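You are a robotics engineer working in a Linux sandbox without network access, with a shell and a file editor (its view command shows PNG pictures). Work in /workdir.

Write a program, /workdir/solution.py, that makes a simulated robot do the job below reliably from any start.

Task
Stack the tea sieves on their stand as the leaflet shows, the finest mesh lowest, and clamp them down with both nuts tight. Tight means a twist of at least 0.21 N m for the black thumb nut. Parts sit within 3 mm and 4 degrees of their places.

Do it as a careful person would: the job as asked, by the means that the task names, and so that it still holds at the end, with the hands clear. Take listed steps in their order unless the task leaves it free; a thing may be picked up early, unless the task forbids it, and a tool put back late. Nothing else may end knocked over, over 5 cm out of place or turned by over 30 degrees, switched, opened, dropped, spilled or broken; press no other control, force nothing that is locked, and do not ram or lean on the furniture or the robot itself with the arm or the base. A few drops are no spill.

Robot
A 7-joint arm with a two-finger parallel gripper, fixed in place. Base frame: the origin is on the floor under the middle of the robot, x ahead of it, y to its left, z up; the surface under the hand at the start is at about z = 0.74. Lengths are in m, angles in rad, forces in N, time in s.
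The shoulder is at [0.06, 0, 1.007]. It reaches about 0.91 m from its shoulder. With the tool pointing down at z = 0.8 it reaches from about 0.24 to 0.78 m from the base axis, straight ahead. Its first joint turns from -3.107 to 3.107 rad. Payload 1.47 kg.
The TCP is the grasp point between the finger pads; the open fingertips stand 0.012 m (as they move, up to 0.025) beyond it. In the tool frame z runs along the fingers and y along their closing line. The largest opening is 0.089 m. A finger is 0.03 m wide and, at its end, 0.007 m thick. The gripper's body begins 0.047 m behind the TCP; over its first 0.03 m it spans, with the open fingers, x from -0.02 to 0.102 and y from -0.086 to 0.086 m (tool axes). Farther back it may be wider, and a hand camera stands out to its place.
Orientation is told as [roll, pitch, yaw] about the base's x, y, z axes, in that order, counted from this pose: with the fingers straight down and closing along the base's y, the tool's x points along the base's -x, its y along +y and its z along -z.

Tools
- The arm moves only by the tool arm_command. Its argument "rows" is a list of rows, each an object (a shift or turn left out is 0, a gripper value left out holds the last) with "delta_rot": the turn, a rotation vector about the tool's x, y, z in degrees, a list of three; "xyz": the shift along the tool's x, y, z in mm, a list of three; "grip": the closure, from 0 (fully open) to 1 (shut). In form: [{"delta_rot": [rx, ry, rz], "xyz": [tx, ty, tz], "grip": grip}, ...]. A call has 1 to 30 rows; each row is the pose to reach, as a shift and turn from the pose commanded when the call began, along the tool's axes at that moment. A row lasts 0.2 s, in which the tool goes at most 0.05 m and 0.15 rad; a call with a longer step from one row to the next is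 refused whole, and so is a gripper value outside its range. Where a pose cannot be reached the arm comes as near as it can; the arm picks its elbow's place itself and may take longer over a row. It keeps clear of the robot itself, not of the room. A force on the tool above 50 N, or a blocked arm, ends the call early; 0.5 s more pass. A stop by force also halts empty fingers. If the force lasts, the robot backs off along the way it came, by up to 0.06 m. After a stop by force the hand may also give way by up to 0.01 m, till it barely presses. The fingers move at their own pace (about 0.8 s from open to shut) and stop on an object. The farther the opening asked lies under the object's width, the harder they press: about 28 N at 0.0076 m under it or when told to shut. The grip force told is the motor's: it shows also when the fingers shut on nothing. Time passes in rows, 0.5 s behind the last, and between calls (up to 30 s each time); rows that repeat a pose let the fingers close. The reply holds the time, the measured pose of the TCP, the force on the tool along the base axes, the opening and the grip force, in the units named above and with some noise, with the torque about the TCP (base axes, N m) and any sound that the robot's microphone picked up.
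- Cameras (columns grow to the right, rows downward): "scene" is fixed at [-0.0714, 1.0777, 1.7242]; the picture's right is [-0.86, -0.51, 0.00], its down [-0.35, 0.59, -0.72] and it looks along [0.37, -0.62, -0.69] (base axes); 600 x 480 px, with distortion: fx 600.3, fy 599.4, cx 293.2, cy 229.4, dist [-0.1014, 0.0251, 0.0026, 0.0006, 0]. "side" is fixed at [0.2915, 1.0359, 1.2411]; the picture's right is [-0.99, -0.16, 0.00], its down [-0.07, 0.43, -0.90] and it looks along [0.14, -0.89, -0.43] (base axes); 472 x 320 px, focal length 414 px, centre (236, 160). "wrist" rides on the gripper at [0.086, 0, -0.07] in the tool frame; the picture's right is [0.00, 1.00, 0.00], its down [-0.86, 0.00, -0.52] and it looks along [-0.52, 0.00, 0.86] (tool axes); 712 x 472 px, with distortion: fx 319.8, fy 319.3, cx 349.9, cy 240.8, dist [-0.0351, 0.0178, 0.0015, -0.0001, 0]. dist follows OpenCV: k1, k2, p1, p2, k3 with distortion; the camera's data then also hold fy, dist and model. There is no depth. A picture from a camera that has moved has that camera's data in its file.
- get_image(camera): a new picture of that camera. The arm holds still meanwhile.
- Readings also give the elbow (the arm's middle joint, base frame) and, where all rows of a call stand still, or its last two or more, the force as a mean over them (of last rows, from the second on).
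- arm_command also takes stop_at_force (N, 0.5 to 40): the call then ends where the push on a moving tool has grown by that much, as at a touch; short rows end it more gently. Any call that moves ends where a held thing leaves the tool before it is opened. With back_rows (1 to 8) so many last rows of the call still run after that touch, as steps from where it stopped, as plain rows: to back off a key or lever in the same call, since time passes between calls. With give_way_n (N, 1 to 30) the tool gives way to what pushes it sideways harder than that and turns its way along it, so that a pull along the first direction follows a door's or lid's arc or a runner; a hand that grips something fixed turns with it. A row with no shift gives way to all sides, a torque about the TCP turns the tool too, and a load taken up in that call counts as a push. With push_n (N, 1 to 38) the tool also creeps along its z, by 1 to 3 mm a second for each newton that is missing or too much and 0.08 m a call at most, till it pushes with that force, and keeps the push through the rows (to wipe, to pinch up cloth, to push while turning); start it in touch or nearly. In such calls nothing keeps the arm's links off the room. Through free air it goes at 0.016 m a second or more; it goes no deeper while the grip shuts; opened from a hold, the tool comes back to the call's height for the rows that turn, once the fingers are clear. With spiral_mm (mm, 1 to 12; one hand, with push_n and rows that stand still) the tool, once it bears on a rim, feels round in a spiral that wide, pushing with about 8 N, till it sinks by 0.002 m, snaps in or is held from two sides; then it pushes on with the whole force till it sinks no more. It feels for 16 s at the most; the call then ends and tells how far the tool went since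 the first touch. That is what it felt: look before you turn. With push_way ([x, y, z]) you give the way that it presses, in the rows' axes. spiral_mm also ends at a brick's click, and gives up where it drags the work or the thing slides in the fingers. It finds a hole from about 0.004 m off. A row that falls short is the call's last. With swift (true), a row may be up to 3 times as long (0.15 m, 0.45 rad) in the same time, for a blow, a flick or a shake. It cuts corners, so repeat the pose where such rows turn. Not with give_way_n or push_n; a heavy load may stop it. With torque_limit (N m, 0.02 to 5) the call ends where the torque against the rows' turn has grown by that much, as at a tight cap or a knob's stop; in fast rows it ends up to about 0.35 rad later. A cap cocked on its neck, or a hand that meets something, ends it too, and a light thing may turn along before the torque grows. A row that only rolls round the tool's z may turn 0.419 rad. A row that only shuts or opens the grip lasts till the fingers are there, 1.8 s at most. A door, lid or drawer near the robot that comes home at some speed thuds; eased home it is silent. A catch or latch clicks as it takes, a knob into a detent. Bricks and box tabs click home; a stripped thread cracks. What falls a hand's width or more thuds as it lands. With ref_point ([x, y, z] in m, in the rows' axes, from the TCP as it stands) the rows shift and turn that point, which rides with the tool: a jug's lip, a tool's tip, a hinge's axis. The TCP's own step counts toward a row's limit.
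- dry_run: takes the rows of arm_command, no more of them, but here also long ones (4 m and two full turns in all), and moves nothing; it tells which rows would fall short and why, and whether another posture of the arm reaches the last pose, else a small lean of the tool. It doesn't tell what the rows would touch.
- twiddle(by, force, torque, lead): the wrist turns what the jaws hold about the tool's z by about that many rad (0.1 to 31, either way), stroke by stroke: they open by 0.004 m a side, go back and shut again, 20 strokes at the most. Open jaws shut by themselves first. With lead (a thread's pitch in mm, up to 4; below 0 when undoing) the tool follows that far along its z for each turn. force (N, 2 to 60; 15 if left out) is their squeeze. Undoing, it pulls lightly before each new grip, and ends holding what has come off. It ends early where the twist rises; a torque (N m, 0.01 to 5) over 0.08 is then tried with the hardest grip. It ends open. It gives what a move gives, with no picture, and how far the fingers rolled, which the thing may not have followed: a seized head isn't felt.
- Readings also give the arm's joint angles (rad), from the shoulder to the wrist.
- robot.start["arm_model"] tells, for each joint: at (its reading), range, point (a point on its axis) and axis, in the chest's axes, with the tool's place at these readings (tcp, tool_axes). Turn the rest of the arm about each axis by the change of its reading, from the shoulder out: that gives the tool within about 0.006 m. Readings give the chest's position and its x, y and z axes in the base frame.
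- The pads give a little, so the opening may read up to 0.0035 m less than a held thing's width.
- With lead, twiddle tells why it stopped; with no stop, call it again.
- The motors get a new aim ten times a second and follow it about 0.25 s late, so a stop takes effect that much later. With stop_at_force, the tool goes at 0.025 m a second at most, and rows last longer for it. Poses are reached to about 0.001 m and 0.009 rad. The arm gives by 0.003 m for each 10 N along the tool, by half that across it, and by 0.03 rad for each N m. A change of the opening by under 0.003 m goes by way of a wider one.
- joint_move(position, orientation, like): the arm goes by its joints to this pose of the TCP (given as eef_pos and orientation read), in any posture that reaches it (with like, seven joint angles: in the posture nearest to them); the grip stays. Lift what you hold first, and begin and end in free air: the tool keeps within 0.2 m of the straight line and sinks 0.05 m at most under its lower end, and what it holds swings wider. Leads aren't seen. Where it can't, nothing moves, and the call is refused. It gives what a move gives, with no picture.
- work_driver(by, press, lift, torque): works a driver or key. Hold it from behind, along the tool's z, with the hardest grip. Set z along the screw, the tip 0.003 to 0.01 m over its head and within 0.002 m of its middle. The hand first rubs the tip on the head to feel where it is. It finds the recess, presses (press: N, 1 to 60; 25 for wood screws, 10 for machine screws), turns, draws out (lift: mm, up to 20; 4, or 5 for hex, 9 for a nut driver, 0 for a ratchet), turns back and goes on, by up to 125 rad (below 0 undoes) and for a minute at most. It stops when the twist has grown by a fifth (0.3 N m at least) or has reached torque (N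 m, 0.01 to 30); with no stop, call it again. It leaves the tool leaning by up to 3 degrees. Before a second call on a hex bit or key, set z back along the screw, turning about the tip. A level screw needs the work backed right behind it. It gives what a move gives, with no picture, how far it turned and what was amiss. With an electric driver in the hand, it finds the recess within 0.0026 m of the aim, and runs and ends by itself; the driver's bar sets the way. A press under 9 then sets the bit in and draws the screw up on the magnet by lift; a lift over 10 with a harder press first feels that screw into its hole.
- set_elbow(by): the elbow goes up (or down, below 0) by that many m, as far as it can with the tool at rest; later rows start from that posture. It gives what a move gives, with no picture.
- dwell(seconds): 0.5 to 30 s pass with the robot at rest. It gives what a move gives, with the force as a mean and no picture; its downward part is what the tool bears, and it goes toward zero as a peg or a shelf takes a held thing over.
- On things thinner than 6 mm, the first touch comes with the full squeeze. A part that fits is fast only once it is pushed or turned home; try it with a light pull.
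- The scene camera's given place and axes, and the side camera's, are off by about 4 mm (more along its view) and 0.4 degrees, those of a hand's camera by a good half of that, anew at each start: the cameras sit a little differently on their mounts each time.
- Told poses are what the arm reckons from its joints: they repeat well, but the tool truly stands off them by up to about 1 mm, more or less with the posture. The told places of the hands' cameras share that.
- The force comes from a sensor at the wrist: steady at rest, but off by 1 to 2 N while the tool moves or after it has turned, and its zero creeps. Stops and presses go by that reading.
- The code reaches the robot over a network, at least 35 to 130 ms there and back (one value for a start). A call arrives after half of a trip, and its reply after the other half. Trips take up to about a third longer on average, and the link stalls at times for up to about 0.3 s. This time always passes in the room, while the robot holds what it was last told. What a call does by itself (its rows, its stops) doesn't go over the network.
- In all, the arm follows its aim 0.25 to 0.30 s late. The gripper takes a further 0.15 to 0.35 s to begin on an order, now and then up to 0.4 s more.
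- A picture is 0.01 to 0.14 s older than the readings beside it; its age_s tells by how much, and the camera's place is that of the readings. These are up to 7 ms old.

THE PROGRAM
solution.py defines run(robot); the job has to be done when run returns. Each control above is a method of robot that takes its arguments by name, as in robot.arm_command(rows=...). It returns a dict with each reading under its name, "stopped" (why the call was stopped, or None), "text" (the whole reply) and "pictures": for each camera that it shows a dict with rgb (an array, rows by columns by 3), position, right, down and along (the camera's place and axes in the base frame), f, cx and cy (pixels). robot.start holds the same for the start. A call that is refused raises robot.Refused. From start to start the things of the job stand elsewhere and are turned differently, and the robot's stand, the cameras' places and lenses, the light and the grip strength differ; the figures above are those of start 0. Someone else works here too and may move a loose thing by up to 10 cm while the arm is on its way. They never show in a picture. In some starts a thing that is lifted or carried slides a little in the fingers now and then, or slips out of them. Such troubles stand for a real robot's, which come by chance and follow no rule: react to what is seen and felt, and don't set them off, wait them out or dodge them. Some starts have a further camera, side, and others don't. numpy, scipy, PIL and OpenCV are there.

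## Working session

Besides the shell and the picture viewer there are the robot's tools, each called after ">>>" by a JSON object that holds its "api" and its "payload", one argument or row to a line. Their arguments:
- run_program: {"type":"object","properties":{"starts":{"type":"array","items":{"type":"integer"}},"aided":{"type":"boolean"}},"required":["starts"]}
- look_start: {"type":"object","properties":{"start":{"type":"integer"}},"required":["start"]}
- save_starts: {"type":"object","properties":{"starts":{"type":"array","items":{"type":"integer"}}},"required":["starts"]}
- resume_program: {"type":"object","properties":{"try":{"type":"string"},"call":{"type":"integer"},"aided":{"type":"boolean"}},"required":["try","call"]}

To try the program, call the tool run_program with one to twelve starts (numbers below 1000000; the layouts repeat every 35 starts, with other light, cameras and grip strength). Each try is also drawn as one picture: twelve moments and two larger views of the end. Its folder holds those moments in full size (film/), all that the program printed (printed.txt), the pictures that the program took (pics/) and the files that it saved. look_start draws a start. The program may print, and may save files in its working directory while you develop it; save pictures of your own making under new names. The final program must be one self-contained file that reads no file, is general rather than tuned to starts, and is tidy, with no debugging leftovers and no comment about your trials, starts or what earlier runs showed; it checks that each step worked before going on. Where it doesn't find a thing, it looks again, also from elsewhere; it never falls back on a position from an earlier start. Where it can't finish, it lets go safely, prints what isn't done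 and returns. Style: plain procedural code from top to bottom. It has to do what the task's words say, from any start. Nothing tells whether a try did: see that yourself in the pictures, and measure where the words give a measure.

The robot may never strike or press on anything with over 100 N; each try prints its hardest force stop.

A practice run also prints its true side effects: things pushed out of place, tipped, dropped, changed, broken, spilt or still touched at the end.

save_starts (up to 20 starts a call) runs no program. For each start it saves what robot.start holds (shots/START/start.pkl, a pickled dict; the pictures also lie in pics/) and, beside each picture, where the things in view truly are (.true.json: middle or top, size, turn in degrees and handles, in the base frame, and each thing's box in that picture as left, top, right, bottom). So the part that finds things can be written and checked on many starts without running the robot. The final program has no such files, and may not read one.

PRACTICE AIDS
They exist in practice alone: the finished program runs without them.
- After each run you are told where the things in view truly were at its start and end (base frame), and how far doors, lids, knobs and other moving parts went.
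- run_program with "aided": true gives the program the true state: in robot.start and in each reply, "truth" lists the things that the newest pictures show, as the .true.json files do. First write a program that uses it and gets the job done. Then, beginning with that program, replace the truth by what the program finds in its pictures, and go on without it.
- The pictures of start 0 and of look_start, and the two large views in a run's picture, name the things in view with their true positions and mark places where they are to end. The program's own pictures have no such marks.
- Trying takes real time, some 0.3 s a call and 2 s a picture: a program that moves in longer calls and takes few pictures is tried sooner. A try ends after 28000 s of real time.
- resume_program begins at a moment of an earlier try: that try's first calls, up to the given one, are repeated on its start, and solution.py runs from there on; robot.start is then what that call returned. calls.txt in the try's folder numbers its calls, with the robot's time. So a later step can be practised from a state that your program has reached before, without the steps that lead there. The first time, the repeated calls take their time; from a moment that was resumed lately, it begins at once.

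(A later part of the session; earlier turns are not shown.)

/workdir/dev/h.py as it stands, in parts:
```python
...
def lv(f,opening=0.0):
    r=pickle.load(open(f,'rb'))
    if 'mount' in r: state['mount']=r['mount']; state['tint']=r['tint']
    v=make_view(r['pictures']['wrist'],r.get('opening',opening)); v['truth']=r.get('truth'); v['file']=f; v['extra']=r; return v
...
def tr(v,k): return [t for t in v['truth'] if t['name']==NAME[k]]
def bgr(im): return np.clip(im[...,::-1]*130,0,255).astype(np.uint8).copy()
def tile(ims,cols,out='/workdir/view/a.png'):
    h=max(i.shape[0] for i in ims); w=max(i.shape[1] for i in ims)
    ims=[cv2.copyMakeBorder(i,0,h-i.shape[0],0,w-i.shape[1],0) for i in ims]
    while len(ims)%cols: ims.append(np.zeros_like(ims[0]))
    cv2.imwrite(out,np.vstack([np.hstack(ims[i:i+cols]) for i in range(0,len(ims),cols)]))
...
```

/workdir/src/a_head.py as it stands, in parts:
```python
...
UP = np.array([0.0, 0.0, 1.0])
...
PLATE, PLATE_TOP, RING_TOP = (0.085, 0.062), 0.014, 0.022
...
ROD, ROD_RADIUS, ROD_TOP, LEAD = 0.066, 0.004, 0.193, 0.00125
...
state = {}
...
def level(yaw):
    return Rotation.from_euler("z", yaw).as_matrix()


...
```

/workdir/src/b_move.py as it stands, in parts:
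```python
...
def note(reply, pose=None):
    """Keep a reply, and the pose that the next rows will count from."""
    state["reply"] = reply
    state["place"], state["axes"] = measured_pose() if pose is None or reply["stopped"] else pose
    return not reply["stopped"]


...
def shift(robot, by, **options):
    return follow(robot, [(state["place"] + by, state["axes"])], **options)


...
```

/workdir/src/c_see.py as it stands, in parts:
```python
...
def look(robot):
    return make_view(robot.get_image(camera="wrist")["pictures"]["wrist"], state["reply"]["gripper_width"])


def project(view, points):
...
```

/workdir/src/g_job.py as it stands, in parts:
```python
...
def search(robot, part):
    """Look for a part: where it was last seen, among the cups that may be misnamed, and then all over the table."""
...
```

```bash
cd /workdir; cat dev/wrap.py; cat dev/exp9.py; cat dev/t52.py; cat dev/h.py; cat dev/mk.sh dev/sum.sh dev/show.sh; ls runs
```

```text
# ================= DEV WRAPPER =================
import pickle as _pk, time as _tm, traceback as _tb, re as _re
np.set_printoptions(suppress=True, linewidth=220, precision=4, legacy='1.25')
_NAME={'pan':'sieve pan','lid':'sieve lid','bar':'clamp bar','nut':'black thumb nut','stand':'sieve stand',**{c:c+' test sieve' for c in CUPS[1:]}}
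_D={'n':0,'truth':None,'depth':0,'clock':0}
def _p(*a): print('  '*_D['depth']+' '.join(str(x) for x in a), flush=True)
class _Proxy:
    def __init__(s, r): s.r=r; s.start=r.start; s.Refused=r.Refused
    def __getattr__(s, name):
        f=getattr(s.r,name)
        def call(**kw):
            try: rep=f(**kw)
            except s.r.Refused as e:
                _p('!! refused',name,str(e)[:200]); raise
            _D['n']+=1
            if rep.get('truth') is not None and name=='get_image': _D['truth']=rep['truth']
            if name=='get_image':
                pics=rep['pictures']
                _pk.dump(dict(pictures=pics,truth=rep.get('truth'),mount=state['mount'],tint=state.get('tint',TABLE_RGB),opening=state['reply']['gripper_width'],stand=state.get('stand')),open(f"v{_D['n']:03d}.pkl",'wb'))
                _p(f"#{_D['n']} image")
            else:
                if name=='twiddle': _p('ROLLED',rep.get('fingers rolled'),rep.get('strokes'))
                _D['clock']=rep['clock']
                o={k:v for k,v in kw.items() if k not in('rows','position','orientation','like')}
                h=_re.findall(r'heard[^\n]*',rep['text'])
                _p(f"#{_D['n']} t={rep['clock']:.1f} {name[:5]} {len(kw.get('rows',[]))} {o or ''} pos={np.array(rep['eef_pos'])} w={rep['gripper_width']:.4f} g={rep['grip_force']:.0f} F={np.round(rep['ft_force'],1)} Mz={rep['moment'][2]:.3f} j7={rep['joint angles'][6] if 'joint angles' in rep else ''}",('STOP '+str(rep['stopped'])[:160]) if rep['stopped'] else '',h or '')
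            return rep
        return call
def _fmt(x):
    if isinstance(x,dict) and 'place' in x and 'kind' in x:
        return f"<{x['kind']} {x['place']} yaw={math.degrees(yaw_of(x['axes'])):.1f} tilt={math.degrees(tilt_of(x['axes'])):.1f} sh={x.get('share',-1):.2f}>"
    if isinstance(x,dict) and 'grasp' in x: return f"<plan {x['kind']} pinch={np.round(x['pinch'],3)} grasp={x['grasp']} end={x['end']} seat={x['over'] is not None} cost={x['cost']:.2f}>"
    if isinstance(x,dict): return '{..}'
    if isinstance(x,_Proxy): return ''
    if isinstance(x,list): return '['+' '.join(_fmt(y) for y in x)+']'
    return str(x)
def _true(kind):
    return ' '.join(f"[{t.get('centre',t.get('middle'))} yaw={t.get('yaw')} tilt={t.get('tilt')}]" for t in (_D['truth'] or []) if t['name']==_NAME[part_of(kind)])
_PEEK=globals().get('_PEEK',('start_nut','run_down','tighten','reach_nut'))
def _peek(robot,tag):
    T=robot.get_image(camera='wrist')['truth']; S=[t for t in T if t['name']=='sieve stand']
    if not S: return
    c=np.array(S[0]['centre'])
    _p('PEEK',tag,c[:2],S[0]['yaw'],' '.join('%2.0f,%2.0f|'%tuple((np.array(t['centre'])-c)[:2]*1000) for k in CUPS+['lid','bar'] for t in T if t['name']==_NAME[k]),[(t['centre'][2],t['yaw']) for t in T if 'nut' in t['name']])
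def _wrap(name):
    f=globals()[name]
    def g(*a,**k):
        loud=name in _LOUD
        if loud: _p('>',name,*[_fmt(x) for x in a]); _D['depth']+=1
        t=_tm.process_time()
        try: r=f(*a,**k)
        finally:
            if loud: _D['depth']-=1
        extra=''
        kinds=[x['kind'] if isinstance(x,dict) else x for x in a if (isinstance(x,dict) and 'kind' in x) or (isinstance(x,str) and x in _NAME)]
        if name in('recognise','on_stack','in_hand','search','is_seated') and kinds: extra='TRUE '+_true(kinds[0])+' STAND '+_true('stand')
        if name=='in_hand':
            pl,ax=a[0]['tool']; extra=f"world={pl+ax@r['place']} "+extra
        if name in('gauge_stand','survey','check_seat'): extra=_fmt(state.get('stand'))+' TRUE '+_true('stand')
        if name=='track_stand': extra='share=%.2f '%_D.get('share',-1)+_fmt(state['stand'])+' TRUE '+_true('stand')
        if name=='survey': extra+='\n'+'\n'.join('      '+_fmt(x) for x in state['parts'])
        _p('<',name,_fmt(r),extra,f'cpu={_tm.process_time()-t:.1f}')
        if name in _PEEK and _D['truth']: _peek(a[0],name)
        return r
    globals()[name]=g
_LOUD=[n for n in 'calibrate survey gauge_stand search pick_up carry take_back turn_over lower_in check_seat stack start_nut run_down screw_on tighten stands_firm centre'.split() if n in globals()]+globals().get('_MORE_LOUD',[])
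for _n in _LOUD+[n for n in 'recognise on_stack in_hand make_plan is_seated track_stand reach_nut'.split() if n in globals()]: _wrap(_n)
_fit=fit
def fit(*a):
    r=_fit(*a); _D['share']=r['share']; return r
_run=run
def run(robot):
    try: _run(_Proxy(robot))
    except Exception: _tb.print_exc(file=__import__('sys').stdout); raise
    _p('END clock',_D['clock'])
    print(' '*4200)

def run(robot):
    state.clear(); state.update(mount=np.zeros(3), parts=[], done=[], nuts={}, stack=RING_TOP)
    note(robot.start); _D['truth']=[1]
    _peek(robot,'begin')
    touch(robot, 0.016, 4, 0.0012); _peek(robot,'touch')
    twist(robot, FIRST_TURN, push_n=5); _peek(robot,'twist')
    last = np.array(state["reply"]["eef_pos"])
    state["place"] = np.array([*state["place"][:2], last[2]])
    touch(robot, -0.006, 5, 0.001); _peek(robot,'pull')
    grip(robot, 0.044); _peek(robot,'open')
from h import *
import re
rows=[]
for d in sorted(sum([glob.glob(f'../runs/{n}_start*') for n in sys.argv[1:]],[])):
    L=open(d+'/printed.txt').read().split('\n')
    P=lambda l:np.array([float(x) for x in re.search(r'pos=\[([^\]]*)\]',l)[1].split()])
    F=lambda l:np.array([float(x) for x in re.search(r'F=\[([^\]]*)\]',l)[1].split()])
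    for i,l in enumerate(L):
        if '> start_nut' not in l: continue
        im=[re.search(r'#(\d+) image',x) for x in L[:i]]; f=f"{d}/v{int([m for m in im if m][-1][1]):03d}.pkl"
        v=lv(f); pl,ax=v['tool']; n=min(tr(v,'nut'),key=lambda t:np.linalg.norm(t['centre']-pl))
        if n.get('tilt',0)>10: continue
        g=[x for x in L[:i] if '< gauge_stand' in x][-1]
        S=re.search(r'TRUE \[\[([^\]]*)\] yaw=([-\d.]+)',g); St=np.array([float(x) for x in S[1].split(',')])
        E=re.search(r'<stand \[([^\]]*)\] yaw=([-\d.]+)',g); Se=np.array([float(x) for x in E[1].split()]); ye=np.radians(float(E[2]))
        pre=P(L[i+1]); aim=min([Se+s*ROD*level(ye)[:,0] for s in(-1,1)],key=lambda a:apart(a,pre))
        R=level(azimuth(pre)+1.6)@FLIP
        held=dict(kind='nut',place=pl+ax@(0,0,0.0085),axes=ax@FLIP)
        a=fit([v],held,(0.0015,0.0003,0.0005,0,0,0)); b=fit([v],held,(0.0015,0.0003,1e-5,0,0,0))
        t=P(L[i+2]); Ft=F(L[i+2])-F(L[i+1])
        mis=((t-aim)+Ft*0.00015)@R*1000
        rows.append([*((n['centre']-pl)@ax*1000),*((St-Se)@R*1000)[:2],*((a['place']-pl)@ax*1000),a['share'],((b['place']-pl)@ax*1000)[0],*((pre-aim)@R*1000)[:2],*mis[:2],t[2]*1000-960])
        print(f[8:],' '.join('%5.1f'%x for x in rows[-1]))
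rows=np.array(rows); print('nut-tcp xyz | stand true-est xy | fit xyz share | fit x | pre-aim xy | rod-aim felt xy | z')
print(np.round(rows.mean(0),2)); print(np.round(rows.std(0),2))
ok=rows[:,-1]<2.0; r=rows[ok]
print('felt x vs fit x',np.corrcoef(r[:,12],r[:,5])[0,1],np.corrcoef(r[:,12],r[:,9])[0,1],np.std(r[:,12]),np.std(r[:,12]+r[:,5]),np.std(r[:,12]+r[:,9]),'y',np.mean(r[:,13]),np.std(r[:,13]))
import sys,glob,pickle,time,os; sys.path.insert(0,'/workdir/dev')
exec(compile(''.join(open(f).read() for f in sorted(glob.glob('/workdir/src/*.py'))),'sol','exec'))
state.update(mount=np.zeros(3),done=[],nuts={},stack=RING_TOP,parts=[])
NAME={'pan':'sieve pan','lid':'sieve lid','bar':'clamp bar','nut':'black thumb nut','stand':'sieve stand',**{c:c+' test sieve' for c in CUPS[1:]}}
def lv(f,opening=0.0):
    r=pickle.load(open(f,'rb'))
    if 'mount' in r: state['mount']=r['mount']; state['tint']=r['tint']
    v=make_view(r['pictures']['wrist'],r.get('opening',opening)); v['truth']=r.get('truth'); v['file']=f; v['extra']=r; return v
def cal(d):
    state.pop('tint',None); state['mount']=np.zeros(3); v=make_view(pickle.load(open(f'/workdir/shots/{d}/start.pkl','rb'))['pictures']['wrist'],0); v['seen'][:]=1
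    f=fit([v],dict(kind='fingers',place=v['tool'][0],axes=v['tool'][1]),(.002,.002,.003,0,0,0)); state['mount']=(v['tool'][0]-f['place'])@v['tool'][1]; return f['share']
def tr(v,k): return [t for t in v['truth'] if t['name']==NAME[k]]
def bgr(im): return np.clip(im[...,::-1]*130,0,255).astype(np.uint8).copy()
def tile(ims,cols,out='/workdir/view/a.png'):
    h=max(i.shape[0] for i in ims); w=max(i.shape[1] for i in ims)
    ims=[cv2.copyMakeBorder(i,0,h-i.shape[0],0,w-i.shape[1],0) for i in ims]
    while len(ims)%cols: ims.append(np.zeros_like(ims[0]))
    cv2.imwrite(out,np.vstack([np.hstack(ims[i:i+cols]) for i in range(0,len(ims),cols)]))
np.set_printoptions(suppress=True,linewidth=200,precision=4,legacy='1.25')
def draw(v,t,im=None,col=(0,0,255)):
    im=bgr(v['img']) if im is None else im
    eye=(v['position']-t['place'])@t['axes']
    for w,s,(p,_) in outlines(t['kind'],eye):
        for u in project(v,t['place']+p@t['axes'].T): cv2.circle(im,(int(u[0]*16),int(u[1]*16)),8,col,-1,cv2.LINE_AA,4)
    return im
STARTS=[1,7,8,9,12,16,18,19,22,28,30,31]
#!/bin/sh
cd /workdir; cat src/*.py $1 dev/wrap.py > solution.py; python -c "import ast;ast.parse(open('solution.py').read())"; wc -l solution.py
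#!/bin/sh
for d in /workdir/runs/$1_start*; do echo "== $(basename $d)"; grep -E "trying again|< carry False|recognise None|take_back <|> turn_over|left the tool|heard|refused|< gauge_stand False|start_nut None|run_down False|tighten False|Not done|make_plan None|on_stack None|is_seated False|< search|Error|blocked|STOP.*(50|limit )" $d/printed.txt | sed -E 's/ STAND.*//; s/^ +//; s/; the commanded.*//; s/F=\[.*STOP/STOP/' | cut -c1-190; done
#!/bin/sh
grep -v '^ *$' /workdir/runs/$1/printed.txt | sed -E 's/ STAND.*//; s/; the commanded.*//; s/STOP stopped in row/STOP/; s/the force on the tool changed by as much as was asked/force/; s/ grasp=\[[^]]*\] end=\[[^]]*\]//; s/  cpu=.*//; s/^ +//' | cut -c1-200
003_start0
004_start0
005_start0
006_start0
007_start0
008_start0
009_start0
010_start0
011_start0
012_start0
013_start0
014_start1
014_start12
014_start16
014_start18
014_start19
014_start22
014_start28
014_start30
014_start31
014_start7
014_start8
014_start9
015_start0
015_start1
015_start12
015_start7
016_start7
017_start7
018_start10
018_start11
018_start13
018_start14
018_start15
018_start2
018_start3
018_start4
018_start5
018_start6
018_start8
018_start9
019_start14
020_start0
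021_start4
022_start4
023_start4
024_start4
025_start4
026_start6
027_start6
028_start0
029_start16
029_start17
029_start18
029_start19
029_start20
029_start21
029_start22
029_start23
029_start24
029_start25
029_start26
029_start3
030_start24
031_start0
032_start27
032_start28
032_start29
032_start30
032_start31
032_start32
032_start33
032_start34
033_start29
034_start31
035_start34
```

```bash
cd /workdir/dev; python t52.py 029 032; grep -h "PEEK" ../runs/032_start{29,30,34}/printed.txt | cut -c1-200
```

```text
029_start16/v171.pkl  -0.3   0.7  18.3  -0.9   0.3  -0.7   0.0   8.5   1.0  -0.7  -0.3   0.4  -0.7  -0.0   1.1
029_start16/v218.pkl   0.0   0.9  19.0  -0.9   0.8  -0.5  -0.0   8.4   1.0  -0.6   0.4   0.3   0.2   0.3   2.1
029_start17/v222.pkl   0.7  -0.1  18.3   0.5  -0.5  -0.2   0.0   8.5   1.0  -0.2   0.4  -0.1   0.2  -0.7   0.9
029_start17/v269.pkl   0.5  -0.2  19.1   0.2   0.1  -0.1   0.0   8.5   1.0  -0.0   0.5  -0.2  -0.2  -0.4   1.0
029_start18/v186.pkl  -1.3  -0.0  18.5  -0.5  -0.6  -1.3   0.0   8.2   1.0  -1.6  -0.5  -0.1  -0.2   0.3   0.6
029_start18/v233.pkl   0.7  -0.6  19.4  -0.5  -0.9   0.3   0.0   8.5   1.0   0.3  -0.2  -0.1  -0.7  -0.4   1.3
029_start19/v257.pkl   1.8  -0.4  19.4  -0.0  -0.8   1.3  -0.1   8.8   1.0   1.5   0.1   0.2  -0.4  -1.0   2.4
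029_start19/v304.pkl   0.9   0.5  19.3   0.1  -0.5   0.5  -0.1   8.4   1.0   0.4  -0.3  -0.2  -1.3  -0.7   0.9
029_start20/v177.pkl   0.9  -0.6  18.1  -0.8  -1.0  -0.4  -0.2   8.2   0.9  -0.6   0.1   0.2  -1.4  -0.7   0.2
029_start20/v232.pkl   0.3  -0.7  18.8   0.4  -1.2  -0.4  -0.1   8.4   0.9  -0.5  -0.0   0.2   0.2  -0.7   1.1
029_start21/v189.pkl   1.4   0.5  19.1   1.2   0.8   0.7   0.1   8.5   1.0   0.7   0.3   0.1  -0.8   0.4   1.1
029_start21/v236.pkl   2.1   1.0  19.1  -0.2   1.0   1.0   0.1   8.6   1.0   1.1  -0.0   0.2  -1.9   0.4   1.4
029_start22/v186.pkl   0.3   0.6  18.8   0.7   1.1  -0.6   0.0   8.3   1.0  -0.7  -0.4  -0.3  -0.1   1.1   1.1
029_start22/v234.pkl   2.4   0.4  19.0   0.3   0.3   1.1   0.0   8.6   1.0   1.1   0.1  -0.1  -1.4   0.4   1.5
029_start24/v200.pkl   1.8  -0.1  18.3   0.1  -0.3  -0.3   0.0   8.2   1.0  -0.6  -0.2   0.0  -1.1  -0.2   1.3
029_start24/v247.pkl   0.9   0.2  18.4   0.2   0.4  -0.8   0.0   8.3   1.0  -1.0  -0.2   0.2  -0.5  -0.4   1.3
029_start25/v171.pkl   0.2  -1.0  19.4   0.1  -1.8  -0.2  -0.0   8.4   1.0  -0.3  -0.0   0.6  -1.2  -1.5   1.4
029_start25/v223.pkl   0.1  -1.8  19.1   0.1  -0.1  -0.3  -0.0   8.4   1.0  -0.4   0.3   0.6  -0.2  -0.4   1.2
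029_start26/v201.pkl   0.3  -0.3  19.0  -0.4  -0.9  -0.2  -0.1   8.5   1.0  -0.3  -0.6   0.2  -1.0  -0.8   1.4
029_start26/v248.pkl   0.4  -0.6  19.3   0.9  -1.2  -0.1  -0.0   8.6   1.0  -0.1   0.1   0.4   0.1  -0.5   1.8
032_start27/v197.pkl   1.3   0.2  19.3   1.1  -0.2   0.7   0.0   8.6   1.0   0.7   0.1   0.2  -1.5   0.4   1.2
032_start27/v246.pkl   1.4   0.6  18.3   0.4   0.1  -0.6   0.0   8.4   1.0  -0.7  -0.1   0.0  -1.1   0.1   1.2
032_start28/v276.pkl   1.7   0.4  19.9   0.9  -0.1   0.5   0.0   8.6   1.0   0.6   0.1   0.1  -0.5  -0.3   1.0
032_start28/v367.pkl   0.7  -0.0  18.5   0.7  -0.0  -0.1  -0.0   8.5   1.0  -0.2  -0.7   0.1  -0.2   0.5   0.8
032_start29/v250.pkl  -0.0  -1.1  19.0  -1.0  -1.4  -0.3  -0.1   8.6   0.9  -0.3   0.1   0.0   0.3   0.1   2.9
032_start29/v568.pkl  -0.2  -0.8  19.5   1.0  -1.0  -0.5  -0.1   8.4   0.9  -0.6  -0.3  -0.6   0.4  -0.3   0.8
032_start30/v202.pkl  -0.3   0.8  19.6  -1.3   0.1  -0.5   0.1   8.6   1.0  -0.4  -0.9  -0.1  -0.6   0.5   1.6
032_start30/v251.pkl   0.4  -0.1  19.9  -1.1   0.3  -0.1   0.1   8.5   1.0  -0.1   0.1   0.1  -1.2   0.3   2.7
032_start31/v230.pkl   0.5  -1.1  19.3  -0.1  -1.5  -0.3  -0.1   8.3   1.0  -0.5  -0.1  -0.3  -1.1  -1.0   1.2
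032_start31/v280.pkl   0.1  -1.2  19.7  -0.2  -1.1  -0.6  -0.1   8.4   1.0  -0.7   0.0   0.4  -0.6  -0.2   1.1
032_start32/v206.pkl   1.3  -1.0  18.8   1.1  -1.5  -0.1  -0.0   8.4   1.0  -0.2  -0.1   0.3   0.2  -0.8   1.3
032_start32/v256.pkl   0.3  -0.3  18.5   1.0  -0.1  -0.9  -0.0   8.3   1.0  -1.0   0.3  -0.0   0.5  -0.2   0.8
032_start33/v188.pkl   0.2   0.0  19.4   0.6  -0.2   0.1  -0.0   8.6   1.0   0.2   0.2   0.0  -0.3  -0.6   1.4
032_start33/v237.pkl   0.2  -0.3  18.7   1.0  -0.4  -0.3  -0.0   8.6   1.0  -0.3  -0.2  -0.1   0.2  -0.3   1.5
032_start34/v192.pkl   0.7   0.5  20.0  -1.5   1.2   0.5  -0.1   8.5   1.0   0.5  -0.2   0.3   0.3   0.0   2.7
032_start34/v241.pkl  -0.6   0.6  19.5  -0.7   0.1  -0.2  -0.1   8.3   1.0  -0.3  -0.5   0.4  -1.3   1.0   1.4
nut-tcp xyz | stand true-est xy | fit xyz share | fit x | pre-aim xy | rod-aim felt xy | z
[ 0.6  -0.12 19.04  0.06 -0.29 -0.11 -0.02  8.45  0.98 -0.16 -0.09  0.09 -0.53 -0.18  1.35]
[0.78 0.68 0.51 0.75 0.77 0.57 0.06 0.13 0.03 0.65 0.31 0.24 0.64 0.57 0.57]
felt x vs fit x -0.5073154215295447 -0.4519053984864458 0.635442733057473 0.5908014388487914 0.6553685960863476 y -0.19582274905407573 0.5839768919307151
  PEEK start_nut [0.439 0.405] -47.0  0, 0|  0,-1|  0,-1|  1,-2|  2,-2|  2,-1|  1,-1|  1, 0| [(0.75, 152.0), (0.942, 71.0)]
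  PEEK run_down [0.439 0.406] -47.0  1,-1|  1,-2|  1,-2|  2,-2|  2,-3|  2,-2|  1,-2|  1,-1| [(0.75, 152.0), (0.937, 22.0)]
  PEEK start_nut [0.439 0.406] -47.0  1,-1|  1,-2|  1,-2|  2,-2|  2,-3|  2,-2|  1,-2|  1,-1| [(0.955, -14.0), (0.937, 22.0)]
  PEEK start_nut [0.439 0.406] -47.0  1,-1|  1,-2|  1,-2|  2,-2|  2,-3|  2,-2|  1,-2|  1,-1| [(0.953, -30.0), (0.937, 22.0)]
  PEEK start_nut [0.439 0.406] -47.0  1,-1|  1,-2|  1,-2|  2,-2|  2,-3|  2,-2|  1,-2|  1,-1| [(0.954, -21.0), (0.937, 22.0)]
  PEEK start_nut [0.439 0.406] -47.0  1,-1|  1,-2|  1,-2|  2,-2|  2,-2|  2,-2|  1,-1|  1,-1| [(0.941, 25.0), (0.937, 22.0)]
  PEEK run_down [0.439 0.406] -47.0  1,-1|  1,-2|  1,-2|  2,-2|  2,-2|  2,-2|  1,-1|  1,-1| [(0.936, -25.0), (0.937, 22.0)]
  PEEK reach_nut [0.439 0.406] -47.0  1,-1|  1,-2|  1,-2|  2,-2|  2,-2|  2,-2|  1,-1|  1,-1| [(0.936, -25.0), (0.937, 22.0)]
  PEEK reach_nut [0.439 0.406] -47.0  1,-1|  1,-2|  1,-2|  2,-2|  2,-2|  2,-1|  1,-1|  0, 0| [(0.935, -8.0), (0.937, 22.0)]
  PEEK reach_nut [0.439 0.406] -47.0  1,-1|  1,-2|  1,-2|  2,-2|  2,-2|  2,-2|  1,-1|  0,-1| [(0.935, -8.0), (0.935, -65.0)]
  PEEK reach_nut [0.439 0.406] -47.0  1,-1|  1,-2|  1,-2|  2,-2|  2,-2|  2,-2|  1,-1|  0,-1| [(0.935, -24.0), (0.935, -64.0)]
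  PEEK reach_nut [0.439 0.406] -47.0  1,-1|  1,-2|  1,-2|  2,-2|  2,-2|  2,-2|  1,-1|  0,-1| [(0.935, -24.0), (0.935, -87.0)]
  PEEK reach_nut [0.439 0.406] -47.0  1,-1|  1,-2|  1,-2|  2,-2|  2,-2|  2,-2|  1,-1|  0,-1| [(0.935, -51.0), (0.935, -87.0)]
PEEK tighten [0.439 0.406] -47.0  1,-1|  1,-2|  1,-2|  2,-2|  2,-2|  2,-2|  1,-1|  0,-1| [(0.935, -51.0), (0.935, -87.0)]
  PEEK start_nut [ 0.45  -0.309] -34.0  1, 0|  1, 0|  1, 0|  1,-1|  1, 0|  1, 1|  1, 0|  1, 1| [(0.941, 114.0), (0.75, 18.0)]
  PEEK run_down [ 0.45  -0.309] -34.0  1, 0|  1, 0|  1, 0|  1,-1|  1, 0|  1, 1|  1, 0|  1, 1| [(0.936, 64.0), (0.75, 18.0)]
  PEEK start_nut [ 0.45  -0.309] -34.0  0, 1|  0, 1|  1, 2|  1, 1|  2, 2|  2, 2|  1, 1|  0, 1| [(0.936, 64.0), (0.941, 172.0)]
  PEEK run_down [ 0.45  -0.309] -34.0  0, 1|  0, 1|  1, 2|  1, 1|  2, 2|  2, 2|  1, 1|  0, 1| [(0.936, 64.0), (0.936, 123.0)]
  PEEK reach_nut [ 0.45  -0.309] -34.0  0, 2|  0, 1|  1, 2|  1, 1|  2, 2|  2, 2|  1, 1|  0, 1| [(0.936, 64.0), (0.936, 123.0)]
  PEEK reach_nut [ 0.45  -0.309] -34.0  0, 2|  0, 1|  1, 2|  1, 1|  1, 2|  2, 2|  1, 2|  0, 1| [(0.936, 64.0), (0.935, 171.0)]
  PEEK reach_nut [ 0.45  -0.309] -34.0  0, 1|  0, 1|  1, 2|  1, 1|  1, 2|  2, 2|  1, 1|  0, 1| [(0.935, -153.0), (0.935, 171.0)]
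  PEEK reach_nut [ 0.45  -0.309] -34.0  0, 1|  0, 1|  1, 2|  1, 1|  1, 2|  2, 2|  1, 1|  0, 1| [(0.935, -153.0), (0.935, 157.0)]
  PEEK reach_nut [ 0.45  -0.309] -34.0  0, 1|  0, 1|  1, 2|  1, 1|  1, 2|  2, 2|  1, 1|  0, 1| [(0.935, 168.0), (0.935, 157.0)]
  PEEK reach_nut [ 0.45  -0.309] -34.0  0, 2|  0, 1|  1, 2|  1, 1|  1, 2|  2, 2|  1, 1|  0, 1| [(0.935, 168.0), (0.935, 110.0)]
PEEK tighten [ 0.45  -0.309] -34.0  0, 2|  0, 1|  1, 2|  1, 1|  1, 2|  2, 2|  1, 1|  0, 1| [(0.935, 168.0), (0.935, 110.0)]
  PEEK start_nut [0.35  0.385] -44.0  0, 1| -1, 1| -2, 1| -2, 1| -1, 1| -1, 0| -2, 1|  0, 0| [(0.75, -7.0), (0.941, 77.0)]
  PEEK run_down [0.35  0.385] -44.0  0, 1| -1, 1| -2, 1| -2, 1| -1, 1| -1, 0| -2, 1|  0, 0| [(0.75, -7.0), (0.936, 26.0)]
  PEEK start_nut [0.35  0.385] -44.0 -1, 1| -1, 1| -2, 1| -2, 1| -2, 1| -2, 0| -2, 1|  0,-1| [(0.941, 152.0), (0.936, 26.0)]
  PEEK run_down [0.35  0.385] -44.0 -1, 1| -1, 1| -2, 1| -2, 1| -2, 1| -1, 0| -2, 1|  0,-1| [(0.936, 102.0), (0.936, 26.0)]
  PEEK reach_nut [0.35  0.385] -44.0 -1, 1| -1, 1| -2, 1| -2, 1| -2, 1| -1, 0| -2, 1|  0,-1| [(0.936, 102.0), (0.936, 26.0)]
  PEEK reach_nut [0.35  0.385] -44.0 -1, 1| -1, 1| -2, 1| -2, 1| -2, 2| -2, 1| -3, 1| -1, 0| [(0.935, 155.0), (0.936, 26.0)]
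  PEEK reach_nut [0.35  0.385] -44.0 -1, 1| -1, 1| -2, 1| -2, 1| -2, 1| -2, 0| -2, 1| -1, 0| [(0.935, 155.0), (0.935, 143.0)]
  PEEK reach_nut [0.35  0.385] -44.0 -1, 1| -1, 1| -2, 1| -2, 1| -2, 1| -2, 0| -2, 1| -1, 0| [(0.935, 146.0), (0.935, 143.0)]
  PEEK reach_nut [0.35  0.385] -44.0 -1, 1| -1, 1| -2, 1| -2, 1| -2, 1| -2, 0| -2, 1| -1,-1| [(0.935, 146.0), (0.935, 110.0)]
  PEEK reach_nut [0.35  0.385] -44.0 -1, 1| -1, 1| -2, 1| -2, 1| -2, 1| -2, 0| -2, 1| -1, 0| [(0.935, 114.0), (0.935, 110.0)]
PEEK tighten [0.35  0.385] -44.0 -1, 1| -1, 1| -2, 1| -2, 1| -2, 1| -2, 0| -3, 1| -1, 0| [(0.935, 114.0), (0.935, 110.0)]
```

```bash
cd /workdir; dev/show.sh 032_start34 | sed -n '/> screw_on/,$p' | head -90
```

```text
> screw_on  -1
> gauge_stand 
#178 t=279.9 arm_c 2  pos=[0.3491 0.3839 1.0598] w=0.0401 g=0 F=[ 0.2  0.3 -0.5] Mz=0.000 j7=-1.456  
#179 t=283.6 joint 0  pos=[0.3194 0.3867 1.0603] w=0.0401 g=0 F=[ 0.2  0.4 -0.3] Mz=0.010 j7=1.04  
#180 t=284.8 arm_c 3  pos=[0.3187 0.3868 0.985 ] w=0.0000 g=23 F=[ 0.2  0.5 -0.3] Mz=0.010 j7=1.038  
#181 image
#182 t=291.2 arm_c 28  pos=[0.3789 0.3835 0.9853] w=0.0000 g=22 F=[ 0.1  0.2 -0.4] Mz=0.000 j7=-2.204  
#183 image
< gauge_stand True <stand [0.3481 0.3852 0.933 ] yaw=136.6 tilt=0.0 sh=0.70> TRUE [[0.35, 0.385, 0.836] yaw=-44.0 tilt=0] cpu=0.2
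> pick_up  nut -1
< make_plan <plan nut pinch=[0 0 0] seat=True cost=0.38>
#184 t=292.9 arm_c 2  pos=[0.3794 0.3827 1.0597] w=0.0000 g=23 F=[ 0.   0.3 -0.1] Mz=-0.020 j7=-2.204  
#185 t=295.0 joint 0  pos=[0.5565 0.258  1.0597] w=0.0000 g=22 F=[-0.3  0.3 -0.6] Mz=0.000 j7=-1.138  
#186 t=297.1 arm_c 7  pos=[0.5565 0.2578 0.829 ] w=0.0435 g=0 F=[ 0.1  0.3 -0.5] Mz=0.010 j7=-1.134  
#187 image
< recognise <nut [0.5546 0.277  0.761 ] yaw=-26.2 tilt=0.0 sh=0.93> TRUE [[0.269, 0.217, 0.75] yaw=-7.0 tilt=0] [[0.556, 0.278, 0.75] yaw=-87.0 tilt=0]
#188 t=298.2 arm_c 1  pos=[0.5544 0.2768 0.7958] w=0.0435 g=0 F=[-0.1  0.5 -0.4] Mz=0.010 j7=-1.117  
#189 t=300.3 arm_c 7 {'stop_at_force': 6} pos=[0.5545 0.277  0.7693] w=0.0435 g=0 F=[ 0.  -0.1 -0.1] Mz=0.000 j7=-1.114  
#190 t=302.2 arm_c 1  pos=[0.5546 0.277  0.7697] w=0.0269 g=28 F=[ 0.3 -0.3  0. ] Mz=0.000 j7=-1.114  
< pick_up <plan nut pinch=[0 0 0] seat=True cost=0.38>
> carry  <plan nut pinch=[0 0 0] seat=True cost=0.38>
#191 t=308.1 arm_c 26  pos=[0.2757 0.2123 0.8115] w=0.0269 g=28 F=[ 0.4 -0.4  0. ] Mz=0.000 j7=-1.684  
#192 image
< in_hand <nut [0.     0.     0.0085] yaw=0.0 tilt=0.0 sh=-1.00> world=[0.2751 0.2122 0.8035] TRUE [[0.269, 0.217, 0.75] yaw=-7.0 tilt=0] [[0.275, 0.213, 0.792] yaw=-43.0 tilt=0]
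#193 t=310.7 arm_c 9  pos=[0.396  0.3405 0.9788] w=0.0269 g=28 F=[ 0.1 -0.6  0.1] Mz=0.000 j7=-1.597  
< carry True
> start_nut  <plan nut pinch=[0 0 0] seat=True cost=0.38>
#194 t=311.5 arm_c 1  pos=[0.3964 0.3399 0.9736] w=0.0269 g=27 F=[ 0.4 -0.4  0.2] Mz=0.000 j7=-1.597  
#195 t=314.5 arm_c 14 {'stop_at_force': 4} pos=[0.396  0.34   0.9627] w=0.0269 g=28 F=[-0.3  0.   0.4] Mz=0.000 j7=-1.595 STOP 12: force
#196 t=317.6 arm_c 11 {'push_n': 5} pos=[0.3975 0.3401 0.9605] w=0.0269 g=28 F=[ 0.8 -0.3  4.9] Mz=0.040 j7=2.595  
#197 t=319.7 arm_c 7 {'stop_at_force': 5} pos=[0.3975 0.3401 0.9605] w=0.0269 g=28 F=[ 3.4  1.2 -0.2] Mz=0.010 j7=2.599 STOP 7: force
< start_nut [0.3968 0.3401 0.9616]
#198 image
PEEK start_nut [0.35  0.385] -44.0  0, 1| -1, 1| -2, 1| -2, 1| -1, 1| -1, 0| -2, 1|  0, 0| [(0.75, -7.0), (0.941, 77.0)]
> run_down  -1
#199 t=321.0 arm_c 1  pos=[0.3964 0.3402 0.9605] w=0.0439 g=0 F=[ 0.1 -0.2 -0.5] Mz=-0.010 j7=2.594  
#200 t=324.3 arm_c 13  pos=[0.3959 0.3401 0.9606] w=0.0439 g=0 F=[-0.3  0.   0.2] Mz=-0.020 j7=-2.644  
#201 t=325.1 arm_c 1  pos=[0.3969 0.3398 0.9605] w=0.0439 g=0 F=[-0.2 -0.3 -0.1] Mz=-0.020 j7=-2.639  
#202 t=326.6 arm_c 1  pos=[0.3973 0.3396 0.9606] w=0.0269 g=28 F=[ 0.5 -1.8  0.2] Mz=0.000 j7=-2.639  
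#203 t=330.2 arm_c 14 {'torque_limit': 0.2} pos=[0.3972 0.3391 0.9593] w=0.0269 g=28 F=[ 0.4 -2.8 -0.1] Mz=0.040 j7=2.714  
#204 t=331.6 arm_c 1  pos=[0.3969 0.3402 0.9613] w=0.0439 g=0 F=[-0.1  0.2  0.2] Mz=0.010 j7=2.707  
#205 t=334.9 arm_c 13  pos=[0.3968 0.3397 0.9613] w=0.0439 g=0 F=[-0.3 -0.1  0.2] Mz=0.000 j7=-2.532  
#206 t=335.8 arm_c 1  pos=[0.3971 0.3404 0.9602] w=0.0439 g=0 F=[-0.2 -0.3  0.2] Mz=0.010 j7=-2.525  
#207 t=337.3 arm_c 1  pos=[0.3974 0.3394 0.9601] w=0.0269 g=28 F=[-0.2 -2.5  0.9] Mz=-0.010 j7=-2.525  
#208 t=340.6 arm_c 13 {'torque_limit': 0.2} pos=[0.3972 0.3393 0.9591] w=0.0269 g=28 F=[ 2.  -1.9 -0.3] Mz=0.040 j7=2.714  
#209 t=342.0 arm_c 1  pos=[0.3968 0.3403 0.9598] w=0.0439 g=0 F=[ 0.3  0.1 -0.2] Mz=0.010 j7=2.71  
#210 t=345.2 arm_c 13  pos=[0.3974 0.3395 0.9595] w=0.0439 g=0 F=[0.  0.1 0.2] Mz=0.000 j7=-2.527  
#211 t=346.1 arm_c 1  pos=[0.3962 0.3405 0.9584] w=0.0439 g=0 F=[-0.1 -0.2  0. ] Mz=0.000 j7=-2.524  
#212 t=347.5 arm_c 1  pos=[0.3967 0.3395 0.959 ] w=0.0269 g=28 F=[ 0.2 -2.4  0. ] Mz=-0.020 j7=-2.524  
#213 t=350.8 arm_c 13 {'torque_limit': 0.2} pos=[0.3972 0.3389 0.9575] w=0.0269 g=28 F=[ 0.3 -2.7 -0.1] Mz=0.050 j7=2.712  
#214 t=352.0 arm_c 1  pos=[0.3972 0.3402 0.9589] w=0.0439 g=0 F=[ 0.3 -0.1 -0.2] Mz=0.020 j7=2.712  
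#215 t=355.3 arm_c 13  pos=[0.3967 0.3405 0.9587] w=0.0439 g=0 F=[ 0.  -0.1  0.1] Mz=0.000 j7=-2.529  
#216 t=356.1 arm_c 1  pos=[0.3967 0.3402 0.9575] w=0.0439 g=0 F=[ 0.2 -0.1  0.1] Mz=0.010 j7=-2.524  
#217 t=358.1 arm_c 1  pos=[0.3969 0.3394 0.9577] w=0.0269 g=28 F=[ 0.3 -2.9  0.6] Mz=-0.010 j7=-2.524  
#218 t=361.4 arm_c 13 {'torque_limit': 0.2} pos=[0.3972 0.339  0.9563] w=0.0269 g=28 F=[ 0.3 -2.6 -0.3] Mz=0.040 j7=2.717  
#219 t=362.6 arm_c 1  pos=[0.3972 0.3401 0.9575] w=0.0439 g=0 F=[-0.1  0.1 -0.2] Mz=0.010 j7=2.71  
#220 t=365.9 arm_c 13  pos=[0.3965 0.3397 0.9577] w=0.0439 g=0 F=[-0.2  0.2 -0.1] Mz=-0.010 j7=-2.524  
#221 t=366.7 arm_c 1  pos=[0.3969 0.3399 0.9563] w=0.0439 g=0 F=[0.1 0.2 0.1] Mz=0.000 j7=-2.52  
#222 t=368.4 arm_c 1  pos=[0.3971 0.3396 0.9565] w=0.0269 g=28 F=[ 0.3 -0.8  0.2] Mz=-0.010 j7=-2.52  
#223 t=371.6 arm_c 13 {'torque_limit': 0.2} pos=[0.3971 0.3393 0.9557] w=0.0269 g=28 F=[ 2.3 -1.5 -0.3] Mz=0.040 j7=2.438  
< run_down True
#224 image
PEEK run_down [0.35  0.385] -44.0  0, 1| -1, 1| -2, 1| -2, 1| -1, 1| -1, 0| -2, 1|  0, 0| [(0.75, -7.0), (0.936, 26.0)]
#225 t=373.2 arm_c 1  pos=[0.3968 0.3398 0.9569] w=0.0439 g=0 F=[ 0.2  0.  -0.3] Mz=0.000 j7=2.431  
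#226 t=374.5 arm_c 3  pos=[0.3969 0.3398 1.0074] w=0.0439 g=0 F=[-0.1 -0.2 -0.3] Mz=0.010 j7=2.421  
< screw_on True
> screw_on  1
> gauge_stand 
#227 t=375.6 arm_c 2  pos=[0.3971 0.3392 1.0598] w=0.0439 g=0 F=[-0.2 -0.3 -0.7] Mz=0.010 j7=2.416  
#228 t=378.0 joint 0  pos=[0.3178 0.3862 1.0603] w=0.0439 g=0 F=[ 0.2 -0.2 -0.4] Mz=0.010 j7=1.037  
#229 t=379.7 arm_c 3  pos=[0.3185 0.3865 0.9854] w=0.0000 g=21 F=[ 0.1  0.  -0.6] Mz=0.010 j7=1.035  
#230 image
#231 t=386.2 arm_c 28  pos=[0.3783 0.3833 0.9847] w=0.0000 g=21 F=[-0.2 -0.4 -0.3] Mz=0.010 j7=-2.194  
#232 image
< gauge_stand True <stand [0.3493 0.3852 0.933 ] yaw=136.9 tilt=0.0 sh=0.83> TRUE [[0.35, 0.385, 0.836] yaw=-44.0 tilt=0] cpu=0.2
> pick_up  nut 1
< make_plan <plan nut pinch=[0 0 0] seat=True cost=0.13>
#233 t=388.0 arm_c 2  pos=[0.3774 0.3831 1.0603] w=0.0000 g=22 F=[ 0.1  0.  -0.3] Mz=-0.010 j7=-2.204  
#234 t=390.0 joint 0  pos=[0.2759 0.1977 1.0594] w=0.0000 g=20 F=[ 0.1 -0.4 -0.6] Mz=0.020 j7=-1.187  
#235 t=392.0 arm_c 7  pos=[0.2758 0.1972 0.8296] w=0.0435 g=0 F=[ 0.  -0.1 -0.4] Mz=0.010 j7=-1.183  
#236 image
< recognise <nut [0.2679 0.2164 0.761 ] yaw=-6.3 tilt=0.0 sh=0.83> TRUE [[0.269, 0.217, 0.75] yaw=-7.0 tilt=0] [[0.397, 0.339, 0.936] yaw=26.0 tilt=0]
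#237 t=393.1 arm_c 1  pos=[0.2676 0.2164 0.7958] w=0.0435 g=0 F=[-0.2  0.  -0.4] Mz=0.010 j7=-1.183  
#238 t=395.2 arm_c 7 {'stop_at_force': 6} pos=[0.2677 0.2164 0.7696] w=0.0435 g=0 F=[-0.3  0.  -0.1] Mz=0.010 j7=-1.182  
#239 t=397.0 arm_c 1  pos=[0.2677 0.2164 0.7696] w=0.0269 g=28 F=[ 0.  -0.1  0. ] Mz=0.010 j7=-1.189  
< pick_up <plan nut pinch=[0 0 0] seat=True cost=0.13>
> carry  <plan nut pinch=[0 0 0] seat=True cost=0.13>
#240 t=400.8 arm_c 16  pos=[0.1817 0.3024 0.8114] w=0.0269 g=28 F=[ 0.  -0.2 -0.3] Mz=0.000 j7=-1.511  
#241 image
< in_hand <nut [0.     0.     0.0085] yaw=0.0 tilt=0.0 sh=-1.00> world=[0.1811 0.3018 0.803 ] TRUE [[0.182, 0.302, 0.792] yaw=33.0 tilt=1] [[0.397, 0.339, 0.936] yaw=26.0 tilt=0]
```

```bash
cd /workdir; cat > dev/exp10.py <<'E'

def run(robot):
    state.clear(); state.update(mount=np.zeros(3), parts=[], done=[], nuts={}, stack=RING_TOP)
    note(robot.start)
    for dz in (0.005,0.006,0.006,0.008):
        shift(robot, UP*dz, settle=True); look(robot)
E
dev/mk.sh dev/exp10.py
```

```text
1438 solution.py
```

>>> {"api": "resume_program", "payload": {
  "try": "runs/032_start34",
  "call": 194,
  "aided": true
}}

```text
start 34: the program ran to its end; ended at 316 s after 8 calls; force stops 0; side effects: sieves nut1 is still touched; picture: runs/036_start34/film.png
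truly, at the start (base frame, m): sieve stand middle [0.35, 0.385, 0.836], turned -44.0 degrees; sieve pan middle [0.6, 0.14, 0.754], turned 59.0 degrees; black test sieve middle [0.455, 0.243, 0.754], turned -125.0 degrees; yellow test sieve middle [0.404, 0.108, 0.754], turned 46.0 degrees; green test sieve middle [0.125, 0.617, 0.754], turned -118.0 degrees; blue test sieve middle [0.57, 0.415, 0.754], turned -61.0 degrees; red test sieve middle [0.271, 0.539, 0.754], turned -140.0 degrees; sieve lid middle [0.072, 0.455, 0.752], turned 33.0 degrees; clamp bar middle [0.177, 0.34, 0.754], turned 79.0 degrees; black thumb nut middle [0.269, 0.217, 0.75], turned -7.0 degrees; black thumb nut middle [0.556, 0.278, 0.75], turned -87.0 degrees
truly, at the end (base frame, m): sieve stand middle [0.35, 0.385, 0.836], turned -44.0 degrees; sieve pan middle [0.35, 0.385, 0.77], turned 120.0 degrees; black test sieve middle [0.35, 0.385, 0.792], turned -95.0 degrees; yellow test sieve middle [0.349, 0.385, 0.814], turned 107.0 degrees; green test sieve middle [0.349, 0.385, 0.836], turned -163.0 degrees; blue test sieve middle [0.349, 0.385, 0.858], turned -46.0 degrees; red test sieve middle [0.349, 0.385, 0.88], turned -140.0 degrees; sieve lid middle [0.349, 0.385, 0.9], turned 3.0 degrees; clamp bar middle [0.349, 0.385, 0.911], turned 136.0 degrees; black thumb nut middle [0.269, 0.217, 0.75], turned -7.0 degrees; black thumb nut middle [0.395, 0.34, 0.98], turned -43.0 degrees; sieve leaflet middle [0.345, 0.752, 0.873], turned -43.0 degrees
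```

```bash
cd /workdir/dev; ls ../runs/036_start34; python - <<'E'
from h import *
ims=[]
for f in sorted(glob.glob('../runs/036_start34/v*.pkl')):
    v=lv(f); im=bgr(v['img'])[200:440,230:470]; ims.append(cv2.resize(im,None,fx=2.5,fy=2.5,interpolation=cv2.INTER_CUBIC)); print(v['tool'][0])
tile(ims,2)
E
```

```text
calls.txt
film
film.png
pics
printed.txt
solution.py
v002.pkl
v004.pkl
v006.pkl
v008.pkl
[0.3958 0.3396 0.9788]
[0.3955 0.3393 0.9849]
[0.3957 0.3392 0.9912]
[0.3956 0.3392 0.9989]
```

View /workdir/view/a.png

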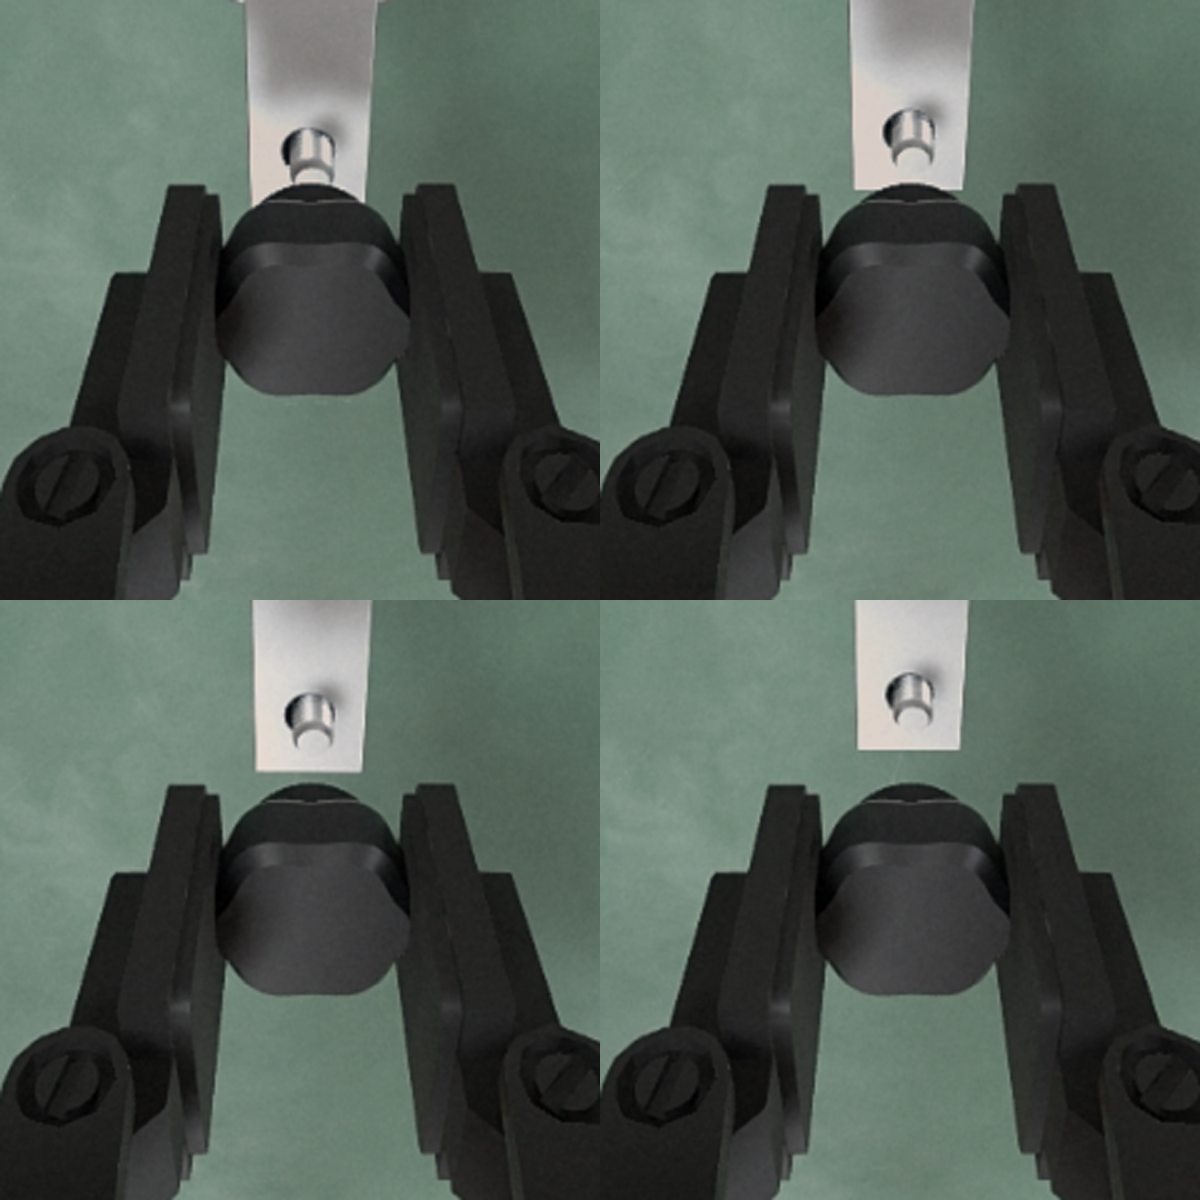

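```bash
cd /workdir/dev; cat > t53.py <<'E'
from h import *
import re
ims=[]
for d in sorted(glob.glob('../runs/029_start*')+glob.glob('../runs/032_start*')):
    L=open(d+'/printed.txt').read().split('\n')
    i=[k for k,l in enumerate(L) if '> screw_on' in l]
    if not i: continue
    ns=[re.search(r'#(\d+) image',x) for x in L[i[0]:]]; ns=[int(m[1]) for m in ns if m][:2]
    for n in ns:
        v=lv(f'{d}/v{n:03d}.pkl'); S=tr(v,'stand')[0]; c=np.array([*S['centre'][:2],0.933])
        rods=[c+s*ROD*level(np.radians(S['yaw']))[:,0] for s in(-1,1)]
        for r in rods:
            u=project(v,r).astype(int)
            im=cv2.getRectSubPix(bgr(v['img']*1.1),(44,44),tuple(map(float,u)))
            ims.append(cv2.resize(im,None,fx=3,fy=3,interpolation=cv2.INTER_CUBIC))
tile(ims,12)
E
python t53.py
```

```text
(no output)
```

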